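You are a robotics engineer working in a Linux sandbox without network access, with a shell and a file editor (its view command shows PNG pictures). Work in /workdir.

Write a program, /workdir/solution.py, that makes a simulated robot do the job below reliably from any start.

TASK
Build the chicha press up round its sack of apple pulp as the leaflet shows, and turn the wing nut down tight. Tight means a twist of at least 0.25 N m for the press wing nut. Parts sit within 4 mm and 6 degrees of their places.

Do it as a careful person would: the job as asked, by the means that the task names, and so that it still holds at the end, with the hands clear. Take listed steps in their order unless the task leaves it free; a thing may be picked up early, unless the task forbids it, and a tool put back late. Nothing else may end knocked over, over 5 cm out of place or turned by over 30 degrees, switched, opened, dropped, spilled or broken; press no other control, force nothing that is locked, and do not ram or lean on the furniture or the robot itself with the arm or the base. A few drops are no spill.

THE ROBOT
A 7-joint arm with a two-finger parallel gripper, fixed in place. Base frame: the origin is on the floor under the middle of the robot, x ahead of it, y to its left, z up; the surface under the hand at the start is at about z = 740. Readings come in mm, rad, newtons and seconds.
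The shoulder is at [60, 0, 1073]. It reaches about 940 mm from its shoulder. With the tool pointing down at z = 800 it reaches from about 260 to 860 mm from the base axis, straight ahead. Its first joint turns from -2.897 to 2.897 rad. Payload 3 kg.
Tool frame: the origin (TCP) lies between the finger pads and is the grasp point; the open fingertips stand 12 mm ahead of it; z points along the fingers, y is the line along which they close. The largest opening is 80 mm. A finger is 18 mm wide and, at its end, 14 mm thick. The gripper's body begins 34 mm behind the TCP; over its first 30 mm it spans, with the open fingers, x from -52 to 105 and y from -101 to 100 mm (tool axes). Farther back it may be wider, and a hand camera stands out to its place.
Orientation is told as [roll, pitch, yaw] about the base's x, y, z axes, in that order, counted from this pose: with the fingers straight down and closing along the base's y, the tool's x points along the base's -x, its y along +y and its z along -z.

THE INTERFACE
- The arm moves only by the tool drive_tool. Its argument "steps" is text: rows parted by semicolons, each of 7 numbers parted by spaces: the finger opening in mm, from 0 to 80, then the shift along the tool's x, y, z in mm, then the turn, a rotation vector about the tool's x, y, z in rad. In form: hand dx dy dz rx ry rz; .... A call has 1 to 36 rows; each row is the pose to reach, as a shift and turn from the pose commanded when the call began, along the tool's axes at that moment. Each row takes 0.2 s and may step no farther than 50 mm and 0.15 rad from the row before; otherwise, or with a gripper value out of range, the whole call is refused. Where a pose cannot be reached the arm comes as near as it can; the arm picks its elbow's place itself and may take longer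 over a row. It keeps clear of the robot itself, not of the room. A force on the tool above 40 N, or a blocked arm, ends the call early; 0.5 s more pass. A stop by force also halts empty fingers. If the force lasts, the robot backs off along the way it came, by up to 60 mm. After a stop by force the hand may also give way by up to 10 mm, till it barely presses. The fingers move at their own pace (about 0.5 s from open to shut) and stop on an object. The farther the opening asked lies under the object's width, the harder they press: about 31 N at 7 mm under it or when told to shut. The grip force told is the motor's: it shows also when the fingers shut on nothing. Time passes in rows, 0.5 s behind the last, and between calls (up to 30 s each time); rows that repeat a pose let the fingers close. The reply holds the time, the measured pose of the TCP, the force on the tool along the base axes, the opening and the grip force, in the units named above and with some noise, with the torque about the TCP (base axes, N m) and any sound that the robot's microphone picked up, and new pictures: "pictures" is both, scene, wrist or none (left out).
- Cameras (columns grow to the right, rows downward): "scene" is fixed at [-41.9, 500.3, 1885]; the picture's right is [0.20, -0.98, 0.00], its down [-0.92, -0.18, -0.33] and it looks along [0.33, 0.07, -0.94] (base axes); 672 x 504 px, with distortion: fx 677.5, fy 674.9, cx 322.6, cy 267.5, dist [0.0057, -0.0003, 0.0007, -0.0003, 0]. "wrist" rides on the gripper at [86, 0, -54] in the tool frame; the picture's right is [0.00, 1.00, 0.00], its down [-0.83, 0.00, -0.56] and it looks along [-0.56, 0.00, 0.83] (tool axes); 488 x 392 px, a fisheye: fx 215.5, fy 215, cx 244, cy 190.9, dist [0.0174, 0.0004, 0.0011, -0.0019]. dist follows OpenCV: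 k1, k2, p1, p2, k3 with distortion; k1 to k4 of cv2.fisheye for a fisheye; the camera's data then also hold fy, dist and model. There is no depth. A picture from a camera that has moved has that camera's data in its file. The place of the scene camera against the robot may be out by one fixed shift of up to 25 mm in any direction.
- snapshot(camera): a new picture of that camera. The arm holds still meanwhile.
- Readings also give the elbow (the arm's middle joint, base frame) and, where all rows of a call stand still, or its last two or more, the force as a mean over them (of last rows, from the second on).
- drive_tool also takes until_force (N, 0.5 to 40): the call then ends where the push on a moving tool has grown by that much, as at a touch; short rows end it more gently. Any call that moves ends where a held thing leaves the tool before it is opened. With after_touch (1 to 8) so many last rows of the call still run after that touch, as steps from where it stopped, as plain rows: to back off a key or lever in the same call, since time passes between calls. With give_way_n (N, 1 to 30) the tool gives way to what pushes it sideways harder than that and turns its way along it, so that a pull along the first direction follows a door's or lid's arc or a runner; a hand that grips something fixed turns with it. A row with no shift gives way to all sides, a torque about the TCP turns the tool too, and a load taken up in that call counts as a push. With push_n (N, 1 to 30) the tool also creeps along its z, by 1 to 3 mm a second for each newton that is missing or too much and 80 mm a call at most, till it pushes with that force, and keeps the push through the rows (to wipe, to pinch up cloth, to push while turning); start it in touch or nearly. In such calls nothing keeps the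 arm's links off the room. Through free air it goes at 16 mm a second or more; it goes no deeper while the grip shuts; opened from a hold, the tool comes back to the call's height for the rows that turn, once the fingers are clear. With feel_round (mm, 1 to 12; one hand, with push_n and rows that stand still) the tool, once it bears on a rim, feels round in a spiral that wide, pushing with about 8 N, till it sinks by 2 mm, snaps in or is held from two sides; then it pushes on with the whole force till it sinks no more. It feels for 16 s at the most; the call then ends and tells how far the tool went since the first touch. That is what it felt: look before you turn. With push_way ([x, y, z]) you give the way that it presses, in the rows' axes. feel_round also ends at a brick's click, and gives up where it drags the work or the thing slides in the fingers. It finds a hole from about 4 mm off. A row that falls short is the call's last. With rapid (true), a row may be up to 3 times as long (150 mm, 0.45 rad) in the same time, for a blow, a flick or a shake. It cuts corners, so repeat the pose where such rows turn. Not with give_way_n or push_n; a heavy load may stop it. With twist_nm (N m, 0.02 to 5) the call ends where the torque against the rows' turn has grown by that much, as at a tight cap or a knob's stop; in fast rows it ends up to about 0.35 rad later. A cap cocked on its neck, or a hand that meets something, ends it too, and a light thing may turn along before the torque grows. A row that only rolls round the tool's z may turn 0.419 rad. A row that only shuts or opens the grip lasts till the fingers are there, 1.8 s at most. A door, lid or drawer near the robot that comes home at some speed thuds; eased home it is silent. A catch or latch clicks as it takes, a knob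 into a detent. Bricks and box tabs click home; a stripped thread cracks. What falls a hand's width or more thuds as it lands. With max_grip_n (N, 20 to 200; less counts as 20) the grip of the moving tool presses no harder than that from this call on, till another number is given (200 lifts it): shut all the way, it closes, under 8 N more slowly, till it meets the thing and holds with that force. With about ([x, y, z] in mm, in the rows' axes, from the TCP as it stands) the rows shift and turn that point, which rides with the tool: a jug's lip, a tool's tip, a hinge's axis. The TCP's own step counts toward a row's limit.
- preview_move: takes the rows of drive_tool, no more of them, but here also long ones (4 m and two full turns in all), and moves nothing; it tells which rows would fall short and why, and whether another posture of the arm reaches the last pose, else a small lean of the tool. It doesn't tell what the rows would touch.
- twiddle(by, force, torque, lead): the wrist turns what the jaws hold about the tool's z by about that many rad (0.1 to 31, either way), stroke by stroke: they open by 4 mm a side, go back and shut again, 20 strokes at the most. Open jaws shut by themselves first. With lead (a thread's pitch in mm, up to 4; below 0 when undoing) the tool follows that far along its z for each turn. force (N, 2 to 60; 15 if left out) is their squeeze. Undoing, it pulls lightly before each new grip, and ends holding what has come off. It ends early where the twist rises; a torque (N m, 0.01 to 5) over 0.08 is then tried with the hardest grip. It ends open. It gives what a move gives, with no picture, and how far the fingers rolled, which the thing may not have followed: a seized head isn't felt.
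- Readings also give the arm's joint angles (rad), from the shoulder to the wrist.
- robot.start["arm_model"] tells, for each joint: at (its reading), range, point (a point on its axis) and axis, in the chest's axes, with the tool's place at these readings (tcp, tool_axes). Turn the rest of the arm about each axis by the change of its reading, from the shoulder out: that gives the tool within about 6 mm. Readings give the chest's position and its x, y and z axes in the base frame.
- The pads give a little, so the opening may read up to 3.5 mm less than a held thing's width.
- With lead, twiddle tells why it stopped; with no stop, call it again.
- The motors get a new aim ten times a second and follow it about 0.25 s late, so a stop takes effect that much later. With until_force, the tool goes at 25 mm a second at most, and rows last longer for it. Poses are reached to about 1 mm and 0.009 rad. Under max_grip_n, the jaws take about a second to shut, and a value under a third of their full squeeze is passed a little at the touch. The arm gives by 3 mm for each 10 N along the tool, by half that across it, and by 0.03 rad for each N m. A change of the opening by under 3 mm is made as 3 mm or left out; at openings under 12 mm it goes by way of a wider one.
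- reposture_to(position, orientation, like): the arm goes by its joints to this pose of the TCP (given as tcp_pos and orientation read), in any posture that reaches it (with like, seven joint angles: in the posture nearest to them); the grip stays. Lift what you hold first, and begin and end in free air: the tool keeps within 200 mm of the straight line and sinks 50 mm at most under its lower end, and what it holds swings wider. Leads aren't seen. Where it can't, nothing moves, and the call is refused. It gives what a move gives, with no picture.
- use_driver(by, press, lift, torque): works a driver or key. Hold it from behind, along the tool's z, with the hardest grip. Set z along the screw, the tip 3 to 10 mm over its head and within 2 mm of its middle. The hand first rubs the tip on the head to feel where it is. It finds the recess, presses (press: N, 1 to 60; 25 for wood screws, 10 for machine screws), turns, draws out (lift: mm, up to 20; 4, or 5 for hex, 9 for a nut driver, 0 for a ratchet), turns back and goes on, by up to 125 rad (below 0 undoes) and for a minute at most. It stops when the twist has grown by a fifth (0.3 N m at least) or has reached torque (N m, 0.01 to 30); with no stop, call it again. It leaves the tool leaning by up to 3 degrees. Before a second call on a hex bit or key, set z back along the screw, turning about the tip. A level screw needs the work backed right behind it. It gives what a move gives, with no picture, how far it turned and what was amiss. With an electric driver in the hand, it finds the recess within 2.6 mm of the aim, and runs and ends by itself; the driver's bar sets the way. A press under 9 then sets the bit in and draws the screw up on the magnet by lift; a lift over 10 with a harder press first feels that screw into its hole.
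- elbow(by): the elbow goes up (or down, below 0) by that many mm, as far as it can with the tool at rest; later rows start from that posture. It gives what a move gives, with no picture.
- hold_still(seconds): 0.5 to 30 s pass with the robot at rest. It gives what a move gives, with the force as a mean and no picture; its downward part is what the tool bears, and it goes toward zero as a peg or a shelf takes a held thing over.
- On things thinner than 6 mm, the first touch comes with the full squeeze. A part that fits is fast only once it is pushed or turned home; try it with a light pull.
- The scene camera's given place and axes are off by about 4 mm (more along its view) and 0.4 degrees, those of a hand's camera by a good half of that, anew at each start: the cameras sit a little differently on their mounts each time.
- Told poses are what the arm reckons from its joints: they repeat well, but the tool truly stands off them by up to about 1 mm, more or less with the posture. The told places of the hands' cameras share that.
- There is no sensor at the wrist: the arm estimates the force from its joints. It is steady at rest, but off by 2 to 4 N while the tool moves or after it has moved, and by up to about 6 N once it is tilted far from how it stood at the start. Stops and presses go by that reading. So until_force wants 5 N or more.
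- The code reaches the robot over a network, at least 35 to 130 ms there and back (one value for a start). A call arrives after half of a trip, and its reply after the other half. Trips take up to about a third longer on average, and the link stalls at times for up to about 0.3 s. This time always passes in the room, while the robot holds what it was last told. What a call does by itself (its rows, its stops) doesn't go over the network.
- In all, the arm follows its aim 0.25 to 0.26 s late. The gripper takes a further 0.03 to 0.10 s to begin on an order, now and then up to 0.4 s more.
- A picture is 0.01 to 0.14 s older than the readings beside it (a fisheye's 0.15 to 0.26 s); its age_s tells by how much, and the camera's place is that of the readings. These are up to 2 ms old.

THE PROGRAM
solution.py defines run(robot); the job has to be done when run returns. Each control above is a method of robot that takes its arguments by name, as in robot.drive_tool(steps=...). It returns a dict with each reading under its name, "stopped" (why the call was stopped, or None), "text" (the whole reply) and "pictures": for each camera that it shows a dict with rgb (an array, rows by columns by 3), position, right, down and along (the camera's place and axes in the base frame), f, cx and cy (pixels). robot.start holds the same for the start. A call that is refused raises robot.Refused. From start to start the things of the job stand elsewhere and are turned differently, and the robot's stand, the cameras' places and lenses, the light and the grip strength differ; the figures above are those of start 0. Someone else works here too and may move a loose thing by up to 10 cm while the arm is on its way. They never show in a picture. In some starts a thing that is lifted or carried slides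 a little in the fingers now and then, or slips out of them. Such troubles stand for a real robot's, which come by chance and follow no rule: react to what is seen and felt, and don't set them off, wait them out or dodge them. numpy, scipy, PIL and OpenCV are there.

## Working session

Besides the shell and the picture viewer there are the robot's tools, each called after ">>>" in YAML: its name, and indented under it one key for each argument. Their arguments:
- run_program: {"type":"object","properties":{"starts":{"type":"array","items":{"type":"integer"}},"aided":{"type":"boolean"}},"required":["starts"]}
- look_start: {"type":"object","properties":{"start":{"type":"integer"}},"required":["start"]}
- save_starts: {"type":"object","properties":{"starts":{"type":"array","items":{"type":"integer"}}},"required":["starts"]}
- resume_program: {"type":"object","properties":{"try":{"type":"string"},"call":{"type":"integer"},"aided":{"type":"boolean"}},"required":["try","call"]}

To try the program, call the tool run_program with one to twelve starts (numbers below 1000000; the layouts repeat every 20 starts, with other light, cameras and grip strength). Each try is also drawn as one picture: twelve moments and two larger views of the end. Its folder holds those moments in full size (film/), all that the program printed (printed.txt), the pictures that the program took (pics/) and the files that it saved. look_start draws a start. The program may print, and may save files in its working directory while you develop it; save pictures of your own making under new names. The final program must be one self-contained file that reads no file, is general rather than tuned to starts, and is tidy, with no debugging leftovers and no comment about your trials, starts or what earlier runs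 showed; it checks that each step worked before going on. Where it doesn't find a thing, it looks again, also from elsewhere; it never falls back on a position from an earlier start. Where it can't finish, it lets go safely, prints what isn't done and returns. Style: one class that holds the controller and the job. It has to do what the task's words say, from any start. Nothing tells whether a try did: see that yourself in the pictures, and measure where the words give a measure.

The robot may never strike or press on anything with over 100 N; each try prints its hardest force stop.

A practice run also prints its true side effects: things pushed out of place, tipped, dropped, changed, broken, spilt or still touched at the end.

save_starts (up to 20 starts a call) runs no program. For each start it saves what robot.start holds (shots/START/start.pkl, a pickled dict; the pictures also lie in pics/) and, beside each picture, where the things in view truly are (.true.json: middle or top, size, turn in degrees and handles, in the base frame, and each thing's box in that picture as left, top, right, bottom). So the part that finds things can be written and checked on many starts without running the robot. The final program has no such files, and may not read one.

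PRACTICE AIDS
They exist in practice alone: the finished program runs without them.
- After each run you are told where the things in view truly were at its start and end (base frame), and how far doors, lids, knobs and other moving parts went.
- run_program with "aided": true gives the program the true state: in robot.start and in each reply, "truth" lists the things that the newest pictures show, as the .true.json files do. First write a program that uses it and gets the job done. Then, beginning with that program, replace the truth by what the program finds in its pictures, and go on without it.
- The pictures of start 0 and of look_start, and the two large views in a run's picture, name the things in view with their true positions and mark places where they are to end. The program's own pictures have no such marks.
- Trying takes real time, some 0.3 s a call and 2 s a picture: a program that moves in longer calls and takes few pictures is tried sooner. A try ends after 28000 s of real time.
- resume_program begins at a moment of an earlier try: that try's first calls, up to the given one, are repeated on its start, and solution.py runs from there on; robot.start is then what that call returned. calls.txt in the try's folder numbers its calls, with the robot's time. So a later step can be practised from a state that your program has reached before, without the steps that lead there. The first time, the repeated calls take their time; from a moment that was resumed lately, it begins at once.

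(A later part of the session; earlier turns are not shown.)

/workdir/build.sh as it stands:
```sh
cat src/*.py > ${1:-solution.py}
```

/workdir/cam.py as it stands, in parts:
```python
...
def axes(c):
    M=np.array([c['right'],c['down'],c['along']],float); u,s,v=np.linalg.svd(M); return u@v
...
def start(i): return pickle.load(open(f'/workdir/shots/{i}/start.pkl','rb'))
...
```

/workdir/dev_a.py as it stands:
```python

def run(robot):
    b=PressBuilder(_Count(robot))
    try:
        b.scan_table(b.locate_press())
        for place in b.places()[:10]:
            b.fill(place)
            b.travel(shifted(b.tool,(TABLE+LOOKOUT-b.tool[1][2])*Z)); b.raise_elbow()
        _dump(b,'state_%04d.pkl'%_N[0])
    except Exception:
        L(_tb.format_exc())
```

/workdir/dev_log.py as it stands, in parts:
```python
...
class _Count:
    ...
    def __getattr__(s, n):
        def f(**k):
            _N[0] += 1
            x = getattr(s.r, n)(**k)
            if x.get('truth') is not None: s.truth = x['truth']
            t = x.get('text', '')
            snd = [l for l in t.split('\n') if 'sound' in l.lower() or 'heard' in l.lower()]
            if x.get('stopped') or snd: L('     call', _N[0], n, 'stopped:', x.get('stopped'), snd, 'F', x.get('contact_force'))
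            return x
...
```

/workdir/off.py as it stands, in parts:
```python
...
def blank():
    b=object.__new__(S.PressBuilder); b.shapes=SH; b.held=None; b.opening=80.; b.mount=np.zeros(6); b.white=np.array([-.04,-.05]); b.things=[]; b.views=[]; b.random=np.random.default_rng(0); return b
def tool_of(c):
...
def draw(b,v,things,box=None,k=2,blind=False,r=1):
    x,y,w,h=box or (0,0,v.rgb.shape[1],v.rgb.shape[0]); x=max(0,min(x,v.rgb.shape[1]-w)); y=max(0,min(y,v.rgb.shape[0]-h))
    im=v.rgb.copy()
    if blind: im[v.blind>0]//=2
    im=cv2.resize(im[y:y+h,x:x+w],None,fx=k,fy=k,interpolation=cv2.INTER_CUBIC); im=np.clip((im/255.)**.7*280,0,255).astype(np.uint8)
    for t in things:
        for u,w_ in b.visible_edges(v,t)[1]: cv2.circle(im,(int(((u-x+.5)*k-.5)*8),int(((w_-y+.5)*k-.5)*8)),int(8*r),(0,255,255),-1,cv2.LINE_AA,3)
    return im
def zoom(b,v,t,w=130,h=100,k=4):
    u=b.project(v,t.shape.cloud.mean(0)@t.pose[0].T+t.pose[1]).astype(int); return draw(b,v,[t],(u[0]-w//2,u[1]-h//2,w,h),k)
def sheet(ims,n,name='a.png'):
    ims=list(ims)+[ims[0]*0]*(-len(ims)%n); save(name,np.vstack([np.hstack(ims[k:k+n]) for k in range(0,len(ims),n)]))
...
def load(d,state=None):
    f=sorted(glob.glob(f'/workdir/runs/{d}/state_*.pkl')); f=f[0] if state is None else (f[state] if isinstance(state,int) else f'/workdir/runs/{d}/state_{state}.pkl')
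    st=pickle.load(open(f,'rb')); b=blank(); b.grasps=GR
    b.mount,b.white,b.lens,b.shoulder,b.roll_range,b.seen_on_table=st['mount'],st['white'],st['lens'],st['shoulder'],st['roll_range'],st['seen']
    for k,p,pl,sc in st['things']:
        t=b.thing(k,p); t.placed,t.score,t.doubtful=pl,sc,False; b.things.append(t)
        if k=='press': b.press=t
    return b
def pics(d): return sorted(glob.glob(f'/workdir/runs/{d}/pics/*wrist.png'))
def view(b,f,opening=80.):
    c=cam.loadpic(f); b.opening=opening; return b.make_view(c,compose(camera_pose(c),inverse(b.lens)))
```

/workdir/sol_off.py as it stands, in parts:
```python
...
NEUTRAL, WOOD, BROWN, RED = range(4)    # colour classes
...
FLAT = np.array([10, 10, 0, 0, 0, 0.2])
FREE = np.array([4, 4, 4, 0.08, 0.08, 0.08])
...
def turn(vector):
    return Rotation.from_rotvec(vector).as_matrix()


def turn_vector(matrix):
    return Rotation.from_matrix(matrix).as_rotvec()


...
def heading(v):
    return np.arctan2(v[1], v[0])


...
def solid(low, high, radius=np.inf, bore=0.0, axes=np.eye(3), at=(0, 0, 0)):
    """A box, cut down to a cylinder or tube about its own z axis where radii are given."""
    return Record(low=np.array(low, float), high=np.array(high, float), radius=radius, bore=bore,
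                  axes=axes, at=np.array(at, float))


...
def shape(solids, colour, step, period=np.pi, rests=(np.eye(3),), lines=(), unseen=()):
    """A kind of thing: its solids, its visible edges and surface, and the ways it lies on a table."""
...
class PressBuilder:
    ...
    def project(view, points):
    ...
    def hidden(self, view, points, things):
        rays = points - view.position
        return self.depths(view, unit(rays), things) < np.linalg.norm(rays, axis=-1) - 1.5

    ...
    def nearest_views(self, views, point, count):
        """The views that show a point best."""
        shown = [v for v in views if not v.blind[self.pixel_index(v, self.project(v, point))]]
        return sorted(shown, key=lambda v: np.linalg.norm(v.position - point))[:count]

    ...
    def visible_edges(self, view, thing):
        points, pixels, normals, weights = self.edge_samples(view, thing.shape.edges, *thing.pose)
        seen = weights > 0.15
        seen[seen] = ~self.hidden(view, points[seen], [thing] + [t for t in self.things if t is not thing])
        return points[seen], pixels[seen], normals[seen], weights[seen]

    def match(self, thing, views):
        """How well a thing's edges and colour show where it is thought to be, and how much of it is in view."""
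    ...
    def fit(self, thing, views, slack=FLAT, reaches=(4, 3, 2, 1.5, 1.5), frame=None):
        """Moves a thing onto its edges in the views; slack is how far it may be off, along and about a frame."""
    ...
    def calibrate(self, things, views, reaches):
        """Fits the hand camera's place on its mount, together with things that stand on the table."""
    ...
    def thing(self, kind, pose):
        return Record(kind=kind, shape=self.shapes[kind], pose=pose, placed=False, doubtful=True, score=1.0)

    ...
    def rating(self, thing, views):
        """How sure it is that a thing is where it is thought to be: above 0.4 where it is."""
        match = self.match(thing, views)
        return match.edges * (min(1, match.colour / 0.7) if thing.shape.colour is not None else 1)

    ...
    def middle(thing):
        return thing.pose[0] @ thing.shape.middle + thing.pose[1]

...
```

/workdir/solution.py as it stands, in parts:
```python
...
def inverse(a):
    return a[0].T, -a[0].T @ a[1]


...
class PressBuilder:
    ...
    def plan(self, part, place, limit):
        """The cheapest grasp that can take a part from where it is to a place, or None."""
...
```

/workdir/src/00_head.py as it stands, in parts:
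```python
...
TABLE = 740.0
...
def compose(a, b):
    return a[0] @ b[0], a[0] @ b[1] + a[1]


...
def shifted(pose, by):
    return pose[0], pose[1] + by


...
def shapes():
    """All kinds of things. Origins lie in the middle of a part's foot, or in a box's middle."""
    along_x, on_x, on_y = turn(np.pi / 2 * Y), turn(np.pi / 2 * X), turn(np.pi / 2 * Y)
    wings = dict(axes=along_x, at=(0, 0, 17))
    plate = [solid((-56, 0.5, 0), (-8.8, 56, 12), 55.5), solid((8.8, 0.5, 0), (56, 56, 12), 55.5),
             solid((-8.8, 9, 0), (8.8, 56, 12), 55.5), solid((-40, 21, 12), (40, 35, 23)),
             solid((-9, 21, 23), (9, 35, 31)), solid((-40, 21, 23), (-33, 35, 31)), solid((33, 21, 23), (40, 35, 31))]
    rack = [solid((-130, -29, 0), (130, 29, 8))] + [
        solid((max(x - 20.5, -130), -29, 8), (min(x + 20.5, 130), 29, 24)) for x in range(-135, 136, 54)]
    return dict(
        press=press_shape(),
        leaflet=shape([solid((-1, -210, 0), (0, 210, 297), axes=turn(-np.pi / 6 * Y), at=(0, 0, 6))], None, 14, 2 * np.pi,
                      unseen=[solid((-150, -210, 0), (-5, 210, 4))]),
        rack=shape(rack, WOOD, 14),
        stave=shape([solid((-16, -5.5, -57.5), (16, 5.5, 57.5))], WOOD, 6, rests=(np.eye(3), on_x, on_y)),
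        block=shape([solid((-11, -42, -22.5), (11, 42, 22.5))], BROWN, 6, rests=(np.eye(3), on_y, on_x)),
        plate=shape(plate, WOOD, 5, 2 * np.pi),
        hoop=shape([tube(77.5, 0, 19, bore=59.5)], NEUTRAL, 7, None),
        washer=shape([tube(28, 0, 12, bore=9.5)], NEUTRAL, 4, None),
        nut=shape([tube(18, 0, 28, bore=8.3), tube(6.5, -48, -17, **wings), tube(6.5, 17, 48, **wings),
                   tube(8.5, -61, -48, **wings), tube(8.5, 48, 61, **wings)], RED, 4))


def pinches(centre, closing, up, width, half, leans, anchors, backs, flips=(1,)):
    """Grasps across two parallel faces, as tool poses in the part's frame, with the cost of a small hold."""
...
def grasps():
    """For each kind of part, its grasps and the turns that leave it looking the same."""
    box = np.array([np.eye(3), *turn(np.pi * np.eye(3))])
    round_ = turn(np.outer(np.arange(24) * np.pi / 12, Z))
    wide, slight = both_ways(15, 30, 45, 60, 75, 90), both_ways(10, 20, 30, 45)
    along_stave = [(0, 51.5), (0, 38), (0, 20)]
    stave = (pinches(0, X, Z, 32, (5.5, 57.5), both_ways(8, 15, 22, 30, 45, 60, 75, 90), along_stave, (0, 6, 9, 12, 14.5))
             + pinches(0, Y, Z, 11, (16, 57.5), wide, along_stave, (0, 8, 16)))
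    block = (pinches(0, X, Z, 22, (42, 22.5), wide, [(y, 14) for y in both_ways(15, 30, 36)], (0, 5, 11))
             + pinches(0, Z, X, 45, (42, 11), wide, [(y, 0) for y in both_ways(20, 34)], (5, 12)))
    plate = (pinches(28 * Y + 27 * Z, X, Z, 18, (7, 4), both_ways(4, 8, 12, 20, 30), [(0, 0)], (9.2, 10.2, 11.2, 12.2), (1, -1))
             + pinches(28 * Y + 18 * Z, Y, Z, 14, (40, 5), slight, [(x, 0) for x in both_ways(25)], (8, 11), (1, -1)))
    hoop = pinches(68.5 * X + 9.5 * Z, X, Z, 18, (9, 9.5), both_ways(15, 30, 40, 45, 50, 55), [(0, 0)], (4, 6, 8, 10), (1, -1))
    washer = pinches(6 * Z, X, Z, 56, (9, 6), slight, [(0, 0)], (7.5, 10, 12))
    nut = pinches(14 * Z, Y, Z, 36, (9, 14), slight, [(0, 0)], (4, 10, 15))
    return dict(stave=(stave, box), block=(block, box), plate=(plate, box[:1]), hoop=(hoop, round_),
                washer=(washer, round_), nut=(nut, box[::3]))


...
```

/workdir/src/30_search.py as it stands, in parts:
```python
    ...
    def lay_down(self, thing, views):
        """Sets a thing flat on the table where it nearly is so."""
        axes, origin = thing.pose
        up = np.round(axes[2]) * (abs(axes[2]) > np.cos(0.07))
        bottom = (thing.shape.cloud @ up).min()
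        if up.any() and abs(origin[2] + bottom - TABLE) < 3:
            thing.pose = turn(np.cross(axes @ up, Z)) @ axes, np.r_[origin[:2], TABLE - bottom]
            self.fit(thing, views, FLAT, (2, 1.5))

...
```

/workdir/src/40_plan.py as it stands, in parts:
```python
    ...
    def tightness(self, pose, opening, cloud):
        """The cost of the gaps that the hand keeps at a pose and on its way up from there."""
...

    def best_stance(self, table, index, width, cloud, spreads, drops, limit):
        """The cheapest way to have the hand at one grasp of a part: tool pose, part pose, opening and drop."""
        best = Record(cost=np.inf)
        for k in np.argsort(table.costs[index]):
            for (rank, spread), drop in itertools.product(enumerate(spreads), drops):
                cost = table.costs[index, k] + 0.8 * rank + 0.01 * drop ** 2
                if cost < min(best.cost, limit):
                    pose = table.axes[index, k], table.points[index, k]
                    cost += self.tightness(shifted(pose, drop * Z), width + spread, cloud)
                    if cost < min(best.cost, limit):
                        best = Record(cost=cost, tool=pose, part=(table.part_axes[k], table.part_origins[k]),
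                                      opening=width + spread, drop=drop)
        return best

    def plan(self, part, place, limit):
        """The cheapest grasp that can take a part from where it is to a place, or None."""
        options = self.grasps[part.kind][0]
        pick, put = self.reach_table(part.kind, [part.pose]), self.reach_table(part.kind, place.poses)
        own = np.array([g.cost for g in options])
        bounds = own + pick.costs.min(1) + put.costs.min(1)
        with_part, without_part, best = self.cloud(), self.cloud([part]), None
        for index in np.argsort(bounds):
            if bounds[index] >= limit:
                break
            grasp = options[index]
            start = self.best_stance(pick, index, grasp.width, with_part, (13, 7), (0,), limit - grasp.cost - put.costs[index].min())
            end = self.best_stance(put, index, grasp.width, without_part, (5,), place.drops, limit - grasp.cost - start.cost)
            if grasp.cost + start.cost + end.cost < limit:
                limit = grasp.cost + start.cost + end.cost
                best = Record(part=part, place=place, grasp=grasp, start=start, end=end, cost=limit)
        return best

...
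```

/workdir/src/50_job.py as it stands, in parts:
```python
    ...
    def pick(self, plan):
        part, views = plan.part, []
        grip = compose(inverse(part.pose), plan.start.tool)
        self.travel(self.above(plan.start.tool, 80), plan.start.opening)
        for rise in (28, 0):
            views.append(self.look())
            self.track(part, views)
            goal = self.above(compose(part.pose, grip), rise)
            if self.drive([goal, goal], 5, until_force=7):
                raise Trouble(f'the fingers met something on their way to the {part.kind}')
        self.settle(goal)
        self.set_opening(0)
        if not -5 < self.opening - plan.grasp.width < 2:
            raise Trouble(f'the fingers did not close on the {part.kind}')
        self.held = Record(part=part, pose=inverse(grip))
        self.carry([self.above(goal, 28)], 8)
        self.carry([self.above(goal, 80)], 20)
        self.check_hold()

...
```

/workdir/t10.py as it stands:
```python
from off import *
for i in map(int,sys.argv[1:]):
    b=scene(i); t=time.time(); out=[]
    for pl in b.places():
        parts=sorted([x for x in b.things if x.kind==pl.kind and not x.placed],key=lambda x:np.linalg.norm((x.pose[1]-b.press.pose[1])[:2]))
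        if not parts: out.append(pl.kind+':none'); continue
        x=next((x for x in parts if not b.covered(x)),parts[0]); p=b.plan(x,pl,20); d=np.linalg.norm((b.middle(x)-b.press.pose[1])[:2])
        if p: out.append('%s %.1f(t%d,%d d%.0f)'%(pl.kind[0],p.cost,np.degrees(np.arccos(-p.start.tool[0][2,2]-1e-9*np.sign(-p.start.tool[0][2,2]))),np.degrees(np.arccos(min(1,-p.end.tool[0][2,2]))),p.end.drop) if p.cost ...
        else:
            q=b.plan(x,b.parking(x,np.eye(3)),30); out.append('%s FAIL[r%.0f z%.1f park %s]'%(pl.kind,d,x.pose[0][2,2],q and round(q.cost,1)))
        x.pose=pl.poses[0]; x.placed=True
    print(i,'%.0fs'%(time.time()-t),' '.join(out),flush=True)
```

View /workdir/v/a.png

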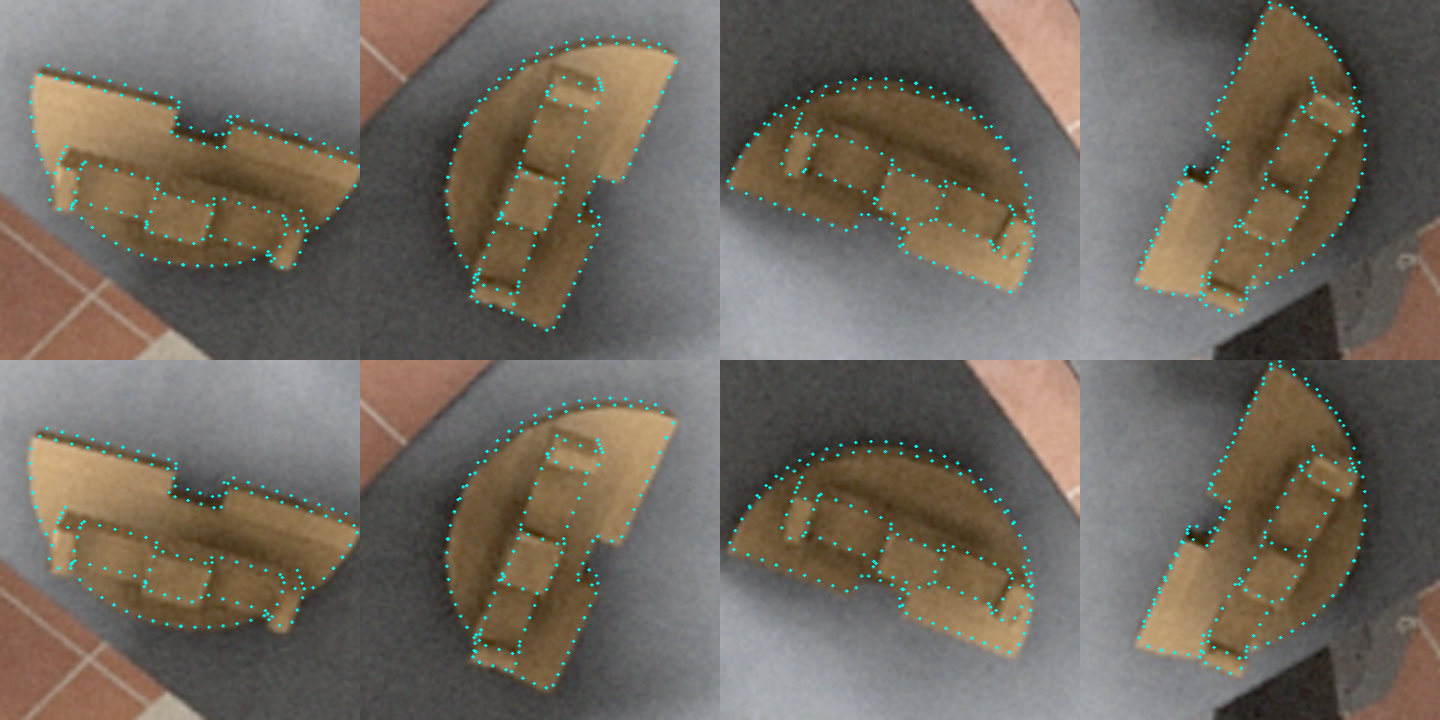

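```bash
cd /workdir && export OMP_NUM_THREADS=1 OPENBLAS_NUM_THREADS=1 && python - <<'E'
from off import *
b=load('013_start17'); V=[view(b,f) for f in pics('006_start17')]
ims=[]
for t in [t for t in b.things if t.kind=='plate']:
    for v in V:
        d=np.linalg.norm(v.position-b.middle(t)); u=b.project(v,b.middle(t))
        if d<260 and 40<u[0]<450 and 30<u[1]<330: print(t.pose[1],d,u); ims.append(draw(b,v,[],(int(u[0])-100,int(u[1])-75,200,150),4))
sheet(ims[:4],2)
E
```

```text
[442.86 -10.23 740.  ] 242.53663412610993 [ 86.24 139.99]
[ 405.93 -242.85  743.54] 188.06836878030748 [ 61.45 148.86]
[ 405.93 -242.85  743.54] 217.12954391466127 [ 91.19 231.58]
[ 405.93 -242.85  743.54] 177.58258580789433 [436.71 123.69]
[ 405.93 -242.85  743.54] 119.56262547124972 [246.84  61.4 ]
[ 405.93 -242.85  743.54] 138.569019080975 [245.9  194.89]
[ 405.93 -242.85  743.54] 119.3649253291387 [245.54  64.67]
[ 405.93 -242.85  743.54] 139.36921020370406 [245.03 195.38]
[ 405.93 -242.85  743.54] 119.48129260426467 [248.71  63.54]
[ 405.93 -242.85  743.54] 139.2006242995333 [248.72 196.07]
[ 405.93 -242.85  743.54] 144.59704180242824 [246.67 190.79]
```

View /workdir/v/a.png

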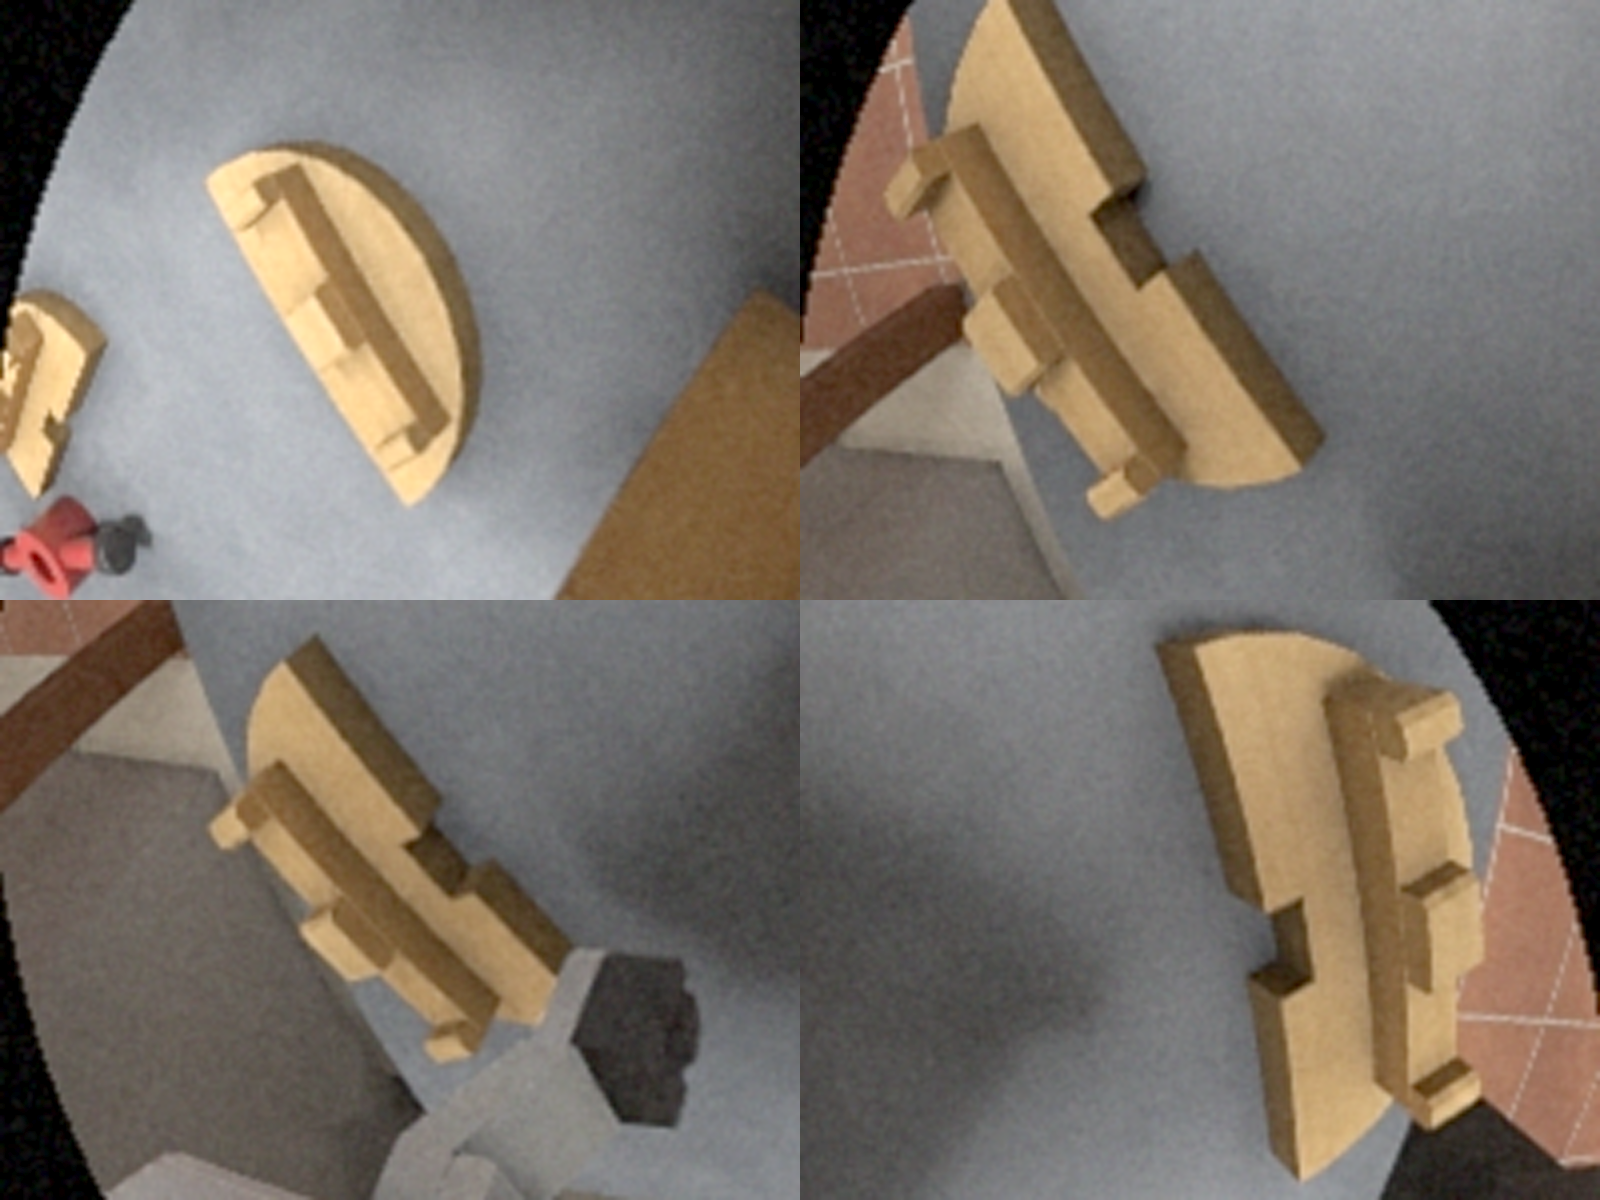

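```bash
cd /workdir && export OMP_NUM_THREADS=1 OPENBLAS_NUM_THREADS=1 && cat > t13.py <<'E'
from off import *
from scipy.optimize import least_squares
b=load('013_start17'); V=[view(b,f) for f in pics('013_start17')[1:-5]]
print('mount',b.mount[:3],np.degrees(b.mount[3:]), 'earlier',pickle.load(open('v/s17.pkl','rb'))[0])
def show():
  for t in b.things:
    if t.kind in('leaflet','rack'): continue
    p=t.pose; near=b.nearest_views(V,b.middle(t),6); b.fit(t,near,FREE,(3,2,1.5,1.5)); print(t.kind,(b.middle(t)-(p[0]@t.shape.middle+p[1])).round(1),t.pose[1][2].round(1),np.degrees(turn_vector(t.pose[0]@p[0].T)).round(1),round(b.rating(t,near),2)); t.pose=p
show()
b.calibrate([t for t in b.things if t.kind in('stave','block','press','hoop')],V,(2,1.5,1.5,1.5)); print('mount',b.mount[:3],np.degrees(b.mount[3:])); show()
E
python t13.py
```

```text
mount [-1.71  2.67 -6.8 ] [ 0.23  0.05 -0.28] earlier [-0.92  2.23 -7.38  0.   -0.   -0.  ]
press [-0.   0.1  0.1] 740.1 [-0.  -0.1 -0. ] 0.71
stave [ 0.  -0.  -0.3] 797.2 [-0.1 -0.1  0. ] 0.79
stave [-0.3 -0.3  1.9] 799.4 [ 0.6 -0.4  0.7] 0.79
stave [0.2 0.  0.4] 797.9 [ 0.2 -0.5  0.1] 0.78
stave [-0.2  0.1  0.7] 798.2 [0.6 0.7 0.5] 0.76
stave [0.  0.  0.2] 797.7 [ 0.1 -0.   0.1] 0.76
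stave [ 0.1  0.  -0. ] 797.5 [ 0.1 -0.4  0.1] 0.74
stave [-0.   0.1  0.1] 797.6 [0.1 0.1 0. ] 0.75
stave [-0.   0.   0.5] 798.0 [ 0.3 -0.2  0.1] 0.74
stave [0.1 0.1 0.8] 798.3 [ 0.5 -0.7 -0.1] 0.76
stave [-0.1 -0.   1.4] 798.9 [ 0.8 -0.7  0.2] 0.76
block [-0.5  0.2  1.7] 764.2 [-1.5 -2.  -0.3] 0.81
block [-0.1 -0.1  1.4] 763.9 [-0.3 -1.1  0.2] 0.78
plate [-0.3  0.5  1.5] 742.6 [-2.  -0.7  0. ] 0.61
plate [ 0.1 -0.  -0.2] 743.3 [-0.   0.1 -0. ] 0.66
nut [-1.4  1.2  2.7] 742.7 [-1.6 -1.   1.1] 0.67
hoop [-0.5  0.6  1. ] 741.0 [0.3 0.2 0.1] 0.86
washer [ 0.2 -0.1  1.8] 741.8 [0.8 0.3 0. ] 0.9
mount [-0.99  2.08 -6.86] [ 0.14 -0.1  -0.15]
press [-0.   0.  -0.1] 739.9 [-0.1 -0.1 -0. ] 0.71
stave [ 0.1 -0.2 -0.3] 797.2 [-0.2 -0.1  0.2] 0.79
stave [-0.1  0.   1.1] 798.6 [ 0.6 -0.5  0. ] 0.79
stave [ 0.3  0.  -0.2] 797.3 [ 0.2 -0.5  0.2] 0.79
stave [-0.4  0.1  0.2] 797.7 [0.4 0.4 0.2] 0.77
stave [-0.  -0.  -0.3] 797.2 [-0.1 -0.1  0.3] 0.76
stave [ 0.2 -0.  -0.3] 797.2 [-0.  -0.4 -0.1] 0.74
stave [-0.1  0.2 -0. ] 797.5 [ 0.1  0.  -0.3] 0.75
stave [0.1 0.  0. ] 797.5 [ 0.2 -0.2  0.1] 0.74
stave [0.1 0.2 0.4] 797.9 [ 0.5 -0.6 -0.5] 0.77
stave [0.1 0.3 0.8] 798.3 [ 0.8 -0.7  0.5] 0.78
block [-0.6 -0.2  1.6] 764.1 [-1.4 -1.8 -0.4] 0.82
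block [-0.  -0.1  1. ] 763.5 [-0.  -0.9  0.1] 0.78
plate [-0.5  0.8  1.4] 742.3 [-1.7 -0.5 -0.2] 0.61
plate [ 0.1  0.1 -0.7] 742.7 [-0.   0.2 -0.2] 0.67
nut [-1.1  0.8  2.3] 742.3 [-1.4 -0.9  1.1] 0.67
hoop [-0.5  0.1  1.2] 741.2 [0.3 0.2 0. ] 0.86
washer [0.3 0.3 1.7] 741.7 [0.9 0.4 0. ] 0.9
```

```bash
cd /workdir && export OMP_NUM_THREADS=1 OPENBLAS_NUM_THREADS=1 && cat > t14.py <<'E'
from off import *
b=load('013_start17'); b.mount=np.r_[-0.99,2.08,-6.86,np.radians([.14,-.1,-.15])]
t=[t for t in b.things if t.kind=='plate' and t.pose[1][1]<-200][0]; b.things=[t]
t.pose=turn(heading(t.pose[0][:,0])*Z),np.r_[t.pose[1][:2],740]
V=[view(b,f) for f in pics('006_start17')]; V=[v for v in V if np.linalg.norm(v.position-b.middle(t))<220][:5]+[view(b,f) for f in pics('013_start17')[-9:-5]]
V=[v for v in V if b.match(t,[v]).edges>.2]; print(len(V))
for v in V:
    g=cv2.GaussianBlur(v.rgb.astype(np.float32),(0,0),.6); v.g=g
def score(t):
    tot=w=0
    for v in V:
        _,px,n,wt=b.visible_edges(v,t)
        if not len(px): continue
        s=lambda q: cv2.remap(v.g,q[None].astype(np.float32),None,cv2.INTER_CUBIC)[0]
        a,c=s(px+.6*n),s(px-.6*n); d=np.linalg.norm(a-c,axis=1)/((a+c).mean(1)/2+25)
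        tot+=wt@np.sqrt(d); w+=wt.sum()
    return tot/w
def mk(p):
    h,R,y0,nw,nd,c0,c1,cl,ct,pt,pw,ei,et=p
    return shape([solid((-57,y0,0),(-nw,57,h),R),solid((nw,y0,0),(57,57,h),R),solid((-nw,nd,0),(nw,57,h),R),solid((-cl,c0,h),(cl,c1,ct)),solid((-pw,c0,ct),(pw,c1,pt)),solid((-cl,c0,ct),(-ei,c1,et)),solid((ei,c0,ct),(cl,c1,et))],WOOD,2.5,2*np.pi)
p=np.array([12,55.5,.5,8.8,9,21,35,40,23,31,9,33,31.]); names='h R y0 nw nd c0 c1 cl ct pt pw ei et'.split()
for it in range(2):
    t.shape=mk(p); b.fit(t,V,FLAT,(2,1.5))
    for k in range(len(p)):
        ds=np.arange(-3,3.1,.5) if it==0 else np.arange(-1,1.1,.25); sc=[]
        for d in ds:
            q=p.copy(); q[k]+=d; t.shape=mk(q); sc.append(score(t))
        p[k]+=ds[np.argmax(sc)]
    print(dict(zip(names,p.tolist())),max(sc),t.pose[1])
t.shape=mk(p); sheet([zoom(b,v,t,130,100,4) for v in V[:6]],3)
E
time python t14.py
```

```text
8
{'h': 12.5, 'R': 55.0, 'y0': 0.5, 'nw': 8.8, 'nd': 8.5, 'c0': 22.0, 'c1': 37.0, 'cl': 40.0, 'ct': 24.0, 'pt': 31.5, 'pw': 9.0, 'ei': 32.5, 'et': 31.5} 0.4946563245557988 [ 405.44 -243.25  740.  ]
{'h': 13.0, 'R': 55.25, 'y0': 0.5, 'nw': 8.8, 'nd': 8.5, 'c0': 21.75, 'c1': 36.5, 'cl': 39.75, 'ct': 24.5, 'pt': 32.0, 'pw': 9.0, 'ei': 32.75, 'et': 31.75} 0.5050904753542103 [ 405.54 -243.19  740.  ]
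real	0m24.090s
user	0m23.895s
sys	0m0.188s
```

View /workdir/v/a.png

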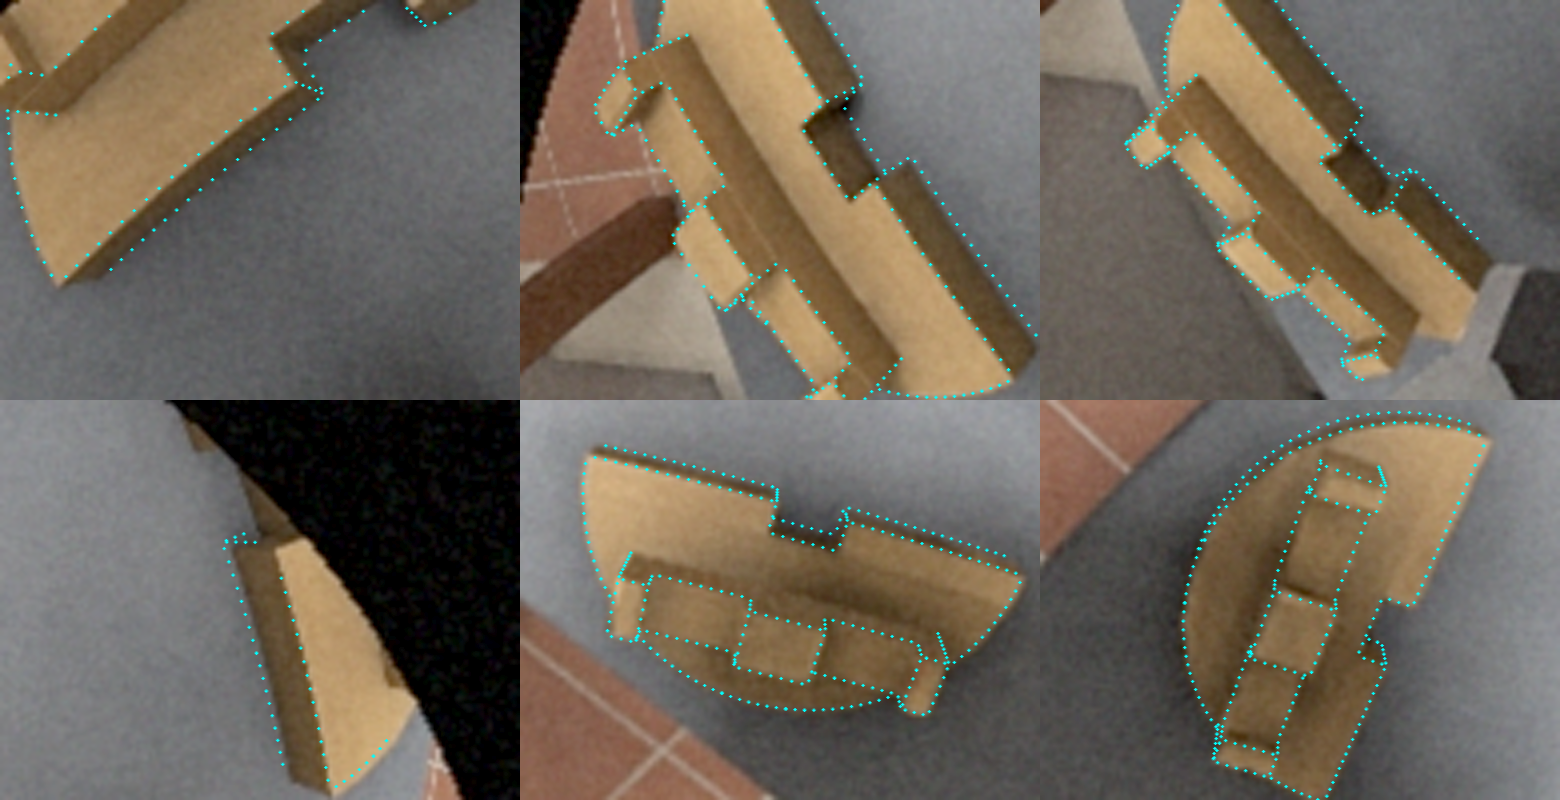

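```bash
cd /workdir && python - <<'E'
p='src/00_head.py'; s=open(p).read()
s=s.replace('''solid((-40, 21, 12), (40, 35, 23)),
             solid((-9, 21, 23), (9, 35, 31)), solid((-40, 21, 23), (-33, 35, 31)), solid((33, 21, 23), (40, 35, 31))]''','''solid((-40, 22, 12), (40, 36.4, 23)),
             solid((-9, 22, 23), (9, 36.4, 31)), solid((-40, 22, 23), (-33, 36.4, 31)), solid((33, 22, 23), (40, 36.4, 31))]''')
s=s.replace('pinches(28 * Y + 27 * Z','pinches(29 * Y + 27 * Z').replace('pinches(28 * Y + 18 * Z','pinches(29.2 * Y + 18 * Z')
open(p,'w').write(s)
p='src/30_search.py'; s=open(p).read()
s=s.replace('''np.cos(0.07))''','''np.cos(0.08))''').replace('''abs(origin[2] + bottom - TABLE) < 3:''','''abs(self.middle(thing)[2] - thing.shape.middle @ up + bottom - TABLE) < 4.5:''')
open(p,'w').write(s)
p='src/40_plan.py'; s=open(p).read()
s=s.replace('''    def best_stance(self, table, index, width, cloud, spreads, drops, limit):''','''    def blindness(self, tool, part, pose):
        """The share of a part, in this pose, that other things hide from the hand camera."""
        points = part.shape.skin[:16, :3] @ pose[0].T + pose[1]
        camera = Record(position=compose(tool, self.lens)[1])
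        return self.hidden(camera, points, [t for t in self.things if t is not part]).mean()

    def best_stance(self, part, table, index, cloud, spreads, drops, limit):''')
s=s.replace('''        best = Record(cost=np.inf)
        for k in np.argsort(table.costs[index]):
            for (rank, spread), drop in itertools.product(enumerate(spreads), drops):
                cost = table.costs[index, k] + 0.8 * rank + 0.01 * drop ** 2
                if cost < min(best.cost, limit):
                    pose = table.axes[index, k], table.points[index, k]
                    cost += self.tightness(shifted(pose, drop * Z), width + spread, cloud)
                    if cost < min(best.cost, limit):
                        best = Record(cost=cost, tool=pose, part=(table.part_axes[k], table.part_origins[k]),
                                      opening=width + spread, drop=drop)
        return best
''','''        best, width = Record(cost=np.inf), self.grasps[part.kind][0][index].width
        for k in np.argsort(table.costs[index]):
            tool, pose = (table.axes[index, k], table.points[index, k]), (table.part_axes[k], table.part_origins[k])
            if table.costs[index, k] >= min(best.cost, limit):
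                break
            least = table.costs[index, k] + 8 * self.blindness(shifted(tool, 25 * Z), part, shifted(pose, 25 * Z)) ** 2
            for (rank, spread), drop in itertools.product(enumerate(spreads), drops):
                cost = least + 0.8 * rank + 0.01 * drop ** 2
                if cost < min(best.cost, limit):
                    cost += self.tightness(shifted(tool, drop * Z), width + spread, cloud)
                    if cost < min(best.cost, limit):
                        best = Record(cost=cost, tool=tool, part=pose, opening=width + spread, drop=drop)
        return best
''')
s=s.replace('self.best_stance(pick, index, grasp.width, with_part','self.best_stance(part, pick, index, with_part').replace('self.best_stance(put, index, grasp.width, without_part','self.best_stance(part, put, index, without_part')
open(p,'w').write(s)
E
sed -i 's/b.held=None; b.opening=80.;/b.held=None; b.lens=(np.array([[0,1,0],[-.827,0,-.5623],[-.5623,0,.827]]).T,np.array([85.8,0,-53.9])); b.opening=80.;/' off.py
export OMP_NUM_THREADS=1 OPENBLAS_NUM_THREADS=1; python -m cProfile -s cumtime t10.py 17 | head -40 | cut -c1-170
```

```text
17 53s . . . . . . . s 8.3(t15,15 d14) . s 5.5(t30,30 d15) h 6.1(t40,40 d0) p 8.8(t8,8 d0) p 8.3(t8,8 d0) b 1.1(t15,15 d0) b 0.5(t0,0 d0) w 2.0(t10,10 d0) n 0.2(t9,10 d0)
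         14079969 function calls (14065332 primitive calls) in 54.940 seconds

   Ordered by: cumulative time

   ncalls  tottime  percall  cumtime  percall filename:lineno(function)
    380/1    0.005    0.000   54.941   54.941 {built-in method builtins.exec}
        1    0.002    0.002   54.941   54.941 t10.py:1(<module>)
       17    0.021    0.001   53.155    3.127 sol_off.py:972(plan)
     3052    0.542    0.000   53.048    0.017 sol_off.py:956(best_stance)
     9991    7.564    0.001   48.258    0.005 sol_off.py:939(tightness)
    11875   10.440    0.001   34.188    0.003 sol_off.py:392(room)
  1593162   15.274    0.000   15.274    0.000 {method 'reduce' of 'numpy.ufunc' objects}
   443734    2.616    0.000    8.399    0.000 _linalg.py:2623(norm)
    11909    2.277    0.000    7.944    0.001 sol_off.py:343(posture)
   166507    3.131    0.000    7.416    0.000 sol_off.py:93(gap_to)
    23750    0.035    0.000    6.363    0.000 {method 'all' of 'numpy.ndarray' objects}
    23750    0.019    0.000    6.328    0.000 _methods.py:66(_all)
     4444    0.099    0.000    4.180    0.001 sol_off.py:950(blindness)
     4444    0.037    0.000    3.939    0.001 sol_off.py:539(hidden)
     4444    0.990    0.000    3.798    0.001 sol_off.py:526(depths)
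   279535    0.148    0.000    2.515    0.000 {method 'max' of 'numpy.ndarray' objects}
    89117    1.842    0.000    2.369    0.000 sol_off.py:104(ray_to)
   279535    0.091    0.000    2.367    0.000 _methods.py:41(_amax)
    38811    0.708    0.000    2.334    0.000 numeric.py:1556(cross)
       56    0.005    0.000    1.768    0.032 __init__.py:1(<module>)
    472/1    0.004    0.000    1.753    1.753 <frozen importlib._bootstrap>:1349(_find_and_load)
    471/1    0.003    0.000    1.753    1.753 <frozen importlib._bootstrap>:1304(_find_and_load_unlocked)
    451/1    0.002    0.000    1.753    1.753 <frozen importlib._bootstrap>:911(_load_unlocked)
    366/1    0.001    0.000    1.753    1.753 <frozen importlib._bootstrap_external>:1017(exec_module)
   1111/3    0.003    0.000    1.753    0.584 <frozen importlib._bootstrap>:480(_call_with_frames_removed)
        1    0.000    0.000    1.751    1.751 off.py:1(<module>)
   177350    0.542    0.000    1.643    0.000 sol_off.py:54(unit)
   116433    0.386    0.000    1.459    0.000 numeric.py:1482(moveaxis)
    11945    1.059    0.000    1.115    0.000 shape_base.py:220(vstack)
        1    0.000    0.000    0.975    0.975 sol_off.py:199(shapes)
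        9    0.004    0.000    0.973    0.108 sol_off.py:168(shape)
       36    0.156    0.004    0.944    0.026 sol_off.py:139(outline)
   117385    0.125    0.000    0.929    0.000 {built-in method builtins.min}
   232866    0.574    0.000    0.885    0.000 numeric.py:1420(normalize_axis_tuple)
```

```bash
cd /workdir && sed -i 's/b.places()\[:10\]/b.places()/' dev_a.py && sed -i "s/L('     call', _N\[0\], n, 'stopped:', x.get('stopped'), snd,/L('     call', _N[0], n, str(x.get('stopped'))[:70], snd,/" dev_log.py && bash build.sh && cat dev_log.py dev_a.py >> solution.py
```

```text
(no output)
```

>>> run_program:
  starts: [17]
  aided: true

```text
start 17: the program ran to its end; ended at 144 s after 60 calls; force stops 0; side effects: press stave6 is still touched; picture: runs/014_start17/film.png
truly, at the start (base frame, mm): oak stave middle [614.0, 589.0, 797.0], turned 133.0 degrees; oak stave middle [713.0, 433.0, 797.0], turned -136.0 degrees; oak stave middle [453.0, 132.0, 797.0], turned -133.0 degrees; oak stave middle [422.0, 244.0, 797.0], turned -12.0 degrees; oak stave middle [670.0, 595.0, 797.0], turned 113.0 degrees; oak stave middle [719.0, 323.0, 797.0], turned 76.0 degrees; oak stave middle [475.0, 328.0, 797.0], turned -74.0 degrees; oak stave middle [708.0, 532.0, 797.0], turned -31.0 degrees; oak stave middle [371.0, 480.0, 797.0], turned 67.0 degrees; oak stave middle [733.0, 256.0, 797.0], turned -11.0 degrees; iron hoop middle [682.0, -218.0, 749.0], turned 20.0 degrees; half plate middle [432.0, 16.0, 755.0], turned 21.0 degrees; press block middle [704.0, 134.0, 762.0], turned 127.0 degrees; half plate middle [381.0, -256.0, 755.0], turned 118.0 degrees; press block middle [740.0, -40.0, 762.0], turned -40.0 degrees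; thrust washer middle [377.0, 177.0, 746.0], turned -37.0 degrees
truly, at the end (base frame, mm): oak stave middle [614.0, 589.0, 797.0], turned 133.0 degrees; oak stave middle [713.0, 433.0, 797.0], turned -136.0 degrees; oak stave middle [453.0, 132.0, 797.0], turned -133.0 degrees; oak stave middle [422.0, 244.0, 797.0], turned -12.0 degrees; oak stave middle [670.0, 595.0, 797.0], turned 113.0 degrees; oak stave middle [719.0, 323.0, 797.0], turned 76.0 degrees; oak stave middle [561.0, 280.0, 851.0], turned -162.0 degrees; oak stave middle [708.0, 532.0, 797.0], turned -31.0 degrees; oak stave middle [371.0, 480.0, 797.0], turned 67.0 degrees; oak stave middle [733.0, 256.0, 797.0], turned -11.0 degrees; iron hoop middle [682.0, -218.0, 749.0], turned 20.0 degrees; half plate middle [432.0, 16.0, 755.0], turned 21.0 degrees; press block middle [704.0, 134.0, 762.0], turned 127.0 degrees; half plate middle [381.0, -256.0, 755.0], turned 118.0 degrees; thrust washer middle [377.0, 177.0, 746.0], turned -37.0 degrees; press wing nut middle [515.0, -210.0, 754.0], turned -86.0 degrees
```

```bash
cd /workdir; grep -v track runs/014_start17/log.txt | cut -c1-170
```

```text
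press [580.  220.2 740. ] -179.8 mount [-1.3  2.7 -6.7] call 14
 inspect [ 381.  -256.9  755.5] before: missing  | low [('plate', 0.55, array([ 381., -257.,  756.]))]
   -> missing  | low [] call 42
scanned, missing  | low [] call 42 cpu 32
PICK stave [475.2 328.3 797.5]  cost 0.6 w32 open 45 tilt 8/8 drop 0 call 42 t 110.3 cpu 34
   hold [ 0.5  0.3 -1.5] [-0.1 -0.6  0. ] rate 0.82 call 51  true [('stave', array([ 0.8, -0. , -0.7]), -74.0, 0)]
   held at 31.3 joints [ 0.8  0.2 -0.2  2.2  0.1  0.9 -2.8]
   hold [ 0.  -0.   0.1] [-0.1 -0.   0. ] rate 0.71 call 53  true [('stave', array([ 0.3, -1.1, -1.1]), -161.0, 0)]
   hold [-0.  0.  0.] [-0.  0. -0.] rate 0.00 call 56  true [('stave', array([ 0.1, -1.6, -1.3]), -162.0, 0)]
     call 60 drive_tool stopped in row 11: the force on the tool changed by as much as was ask [] F [0.2, -0.6, 0.4]
  !! put the stave stuck 4 mm above its place | call 60
Traceback (most recent call last):
  File "solution.py", line 1298, in run
    b.fill(place)
    ~~~~~~^^^^^^^
  File "solution.py", line 1227, in fill
    self.put(plan)
    ~~~~~~~~^^^^^^
  File "solution.py", line 1242, in g
    try: r = f(self, *a, **k)
             ~^^^^^^^^^^^^^^^
  File "solution.py", line 1206, in put
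    raise Trouble(f'the {part.kind} stuck {rise:.0f} mm above its place')
<run_path>.Trouble: the stave stuck 4 mm above its place
```

```bash
cd /workdir && python - <<'E'
p='src/50_job.py'; s=open(p).read()
s=s.replace('''        grip = compose(inverse(part.pose), plan.start.tool)
''','''        part.pose, grip = plan.start.part, plan.grasp.pose
''')
open(p,'w').write(s)
E
bash build.sh && cat dev_log.py dev_a.py >> solution.py
```

```text
(no output)
```

>>> run_program:
  starts: [17]
  aided: true

```text
start 17: the program ran to its end; ended at 607 s after 321 calls; force stops 0; side effects: press stave6 is still touched; press hoop is still touched; picture: runs/015_start17/film.png
truly, at the start (base frame, mm): oak stave middle [614.0, 589.0, 797.0], turned 133.0 degrees; oak stave middle [713.0, 433.0, 797.0], turned -136.0 degrees; oak stave middle [453.0, 132.0, 797.0], turned -133.0 degrees; oak stave middle [422.0, 244.0, 797.0], turned -12.0 degrees; oak stave middle [670.0, 595.0, 797.0], turned 113.0 degrees; oak stave middle [719.0, 323.0, 797.0], turned 76.0 degrees; oak stave middle [475.0, 328.0, 797.0], turned -74.0 degrees; oak stave middle [708.0, 532.0, 797.0], turned -31.0 degrees; oak stave middle [371.0, 480.0, 797.0], turned 67.0 degrees; oak stave middle [733.0, 256.0, 797.0], turned -11.0 degrees; iron hoop middle [682.0, -218.0, 749.0], turned 20.0 degrees; half plate middle [432.0, 16.0, 755.0], turned 21.0 degrees; press block middle [704.0, 134.0, 762.0], turned 127.0 degrees; half plate middle [381.0, -256.0, 755.0], turned 118.0 degrees; press block middle [740.0, -40.0, 762.0], turned -40.0 degrees; thrust washer middle [377.0, 177.0, 746.0], turned -37.0 degrees
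truly, at the end (base frame, mm): oak stave middle [561.0, 160.0, 847.0], turned 162.0 degrees; oak stave middle [529.0, 258.0, 847.0], turned -127.0 degrees; oak stave middle [600.0, 281.0, 847.0], turned -18.0 degrees; oak stave middle [644.0, 220.0, 847.0], turned -90.0 degrees; oak stave middle [599.0, 160.0, 847.0], turned -162.0 degrees; oak stave middle [631.0, 182.0, 847.0], turned 54.0 degrees; oak stave middle [560.0, 281.0, 848.0], turned 19.0 degrees; oak stave middle [529.0, 183.0, 848.0], turned -54.0 degrees; oak stave middle [517.0, 220.0, 847.0], turned 90.0 degrees; oak stave middle [631.0, 257.0, 847.0], turned 126.0 degrees; iron hoop middle [585.0, 221.0, 906.0], turned 4.0 degrees; half plate middle [432.0, 16.0, 755.0], turned 21.0 degrees; press block middle [704.0, 134.0, 762.0], turned 127.0 degrees; half plate middle [381.0, -256.0, 755.0], turned 118.0 degrees; press block middle [740.0, -40.0, 762.0], turned -40.0 degrees; thrust washer middle [377.0, 177.0, 746.0], turned -37.0 degrees
```

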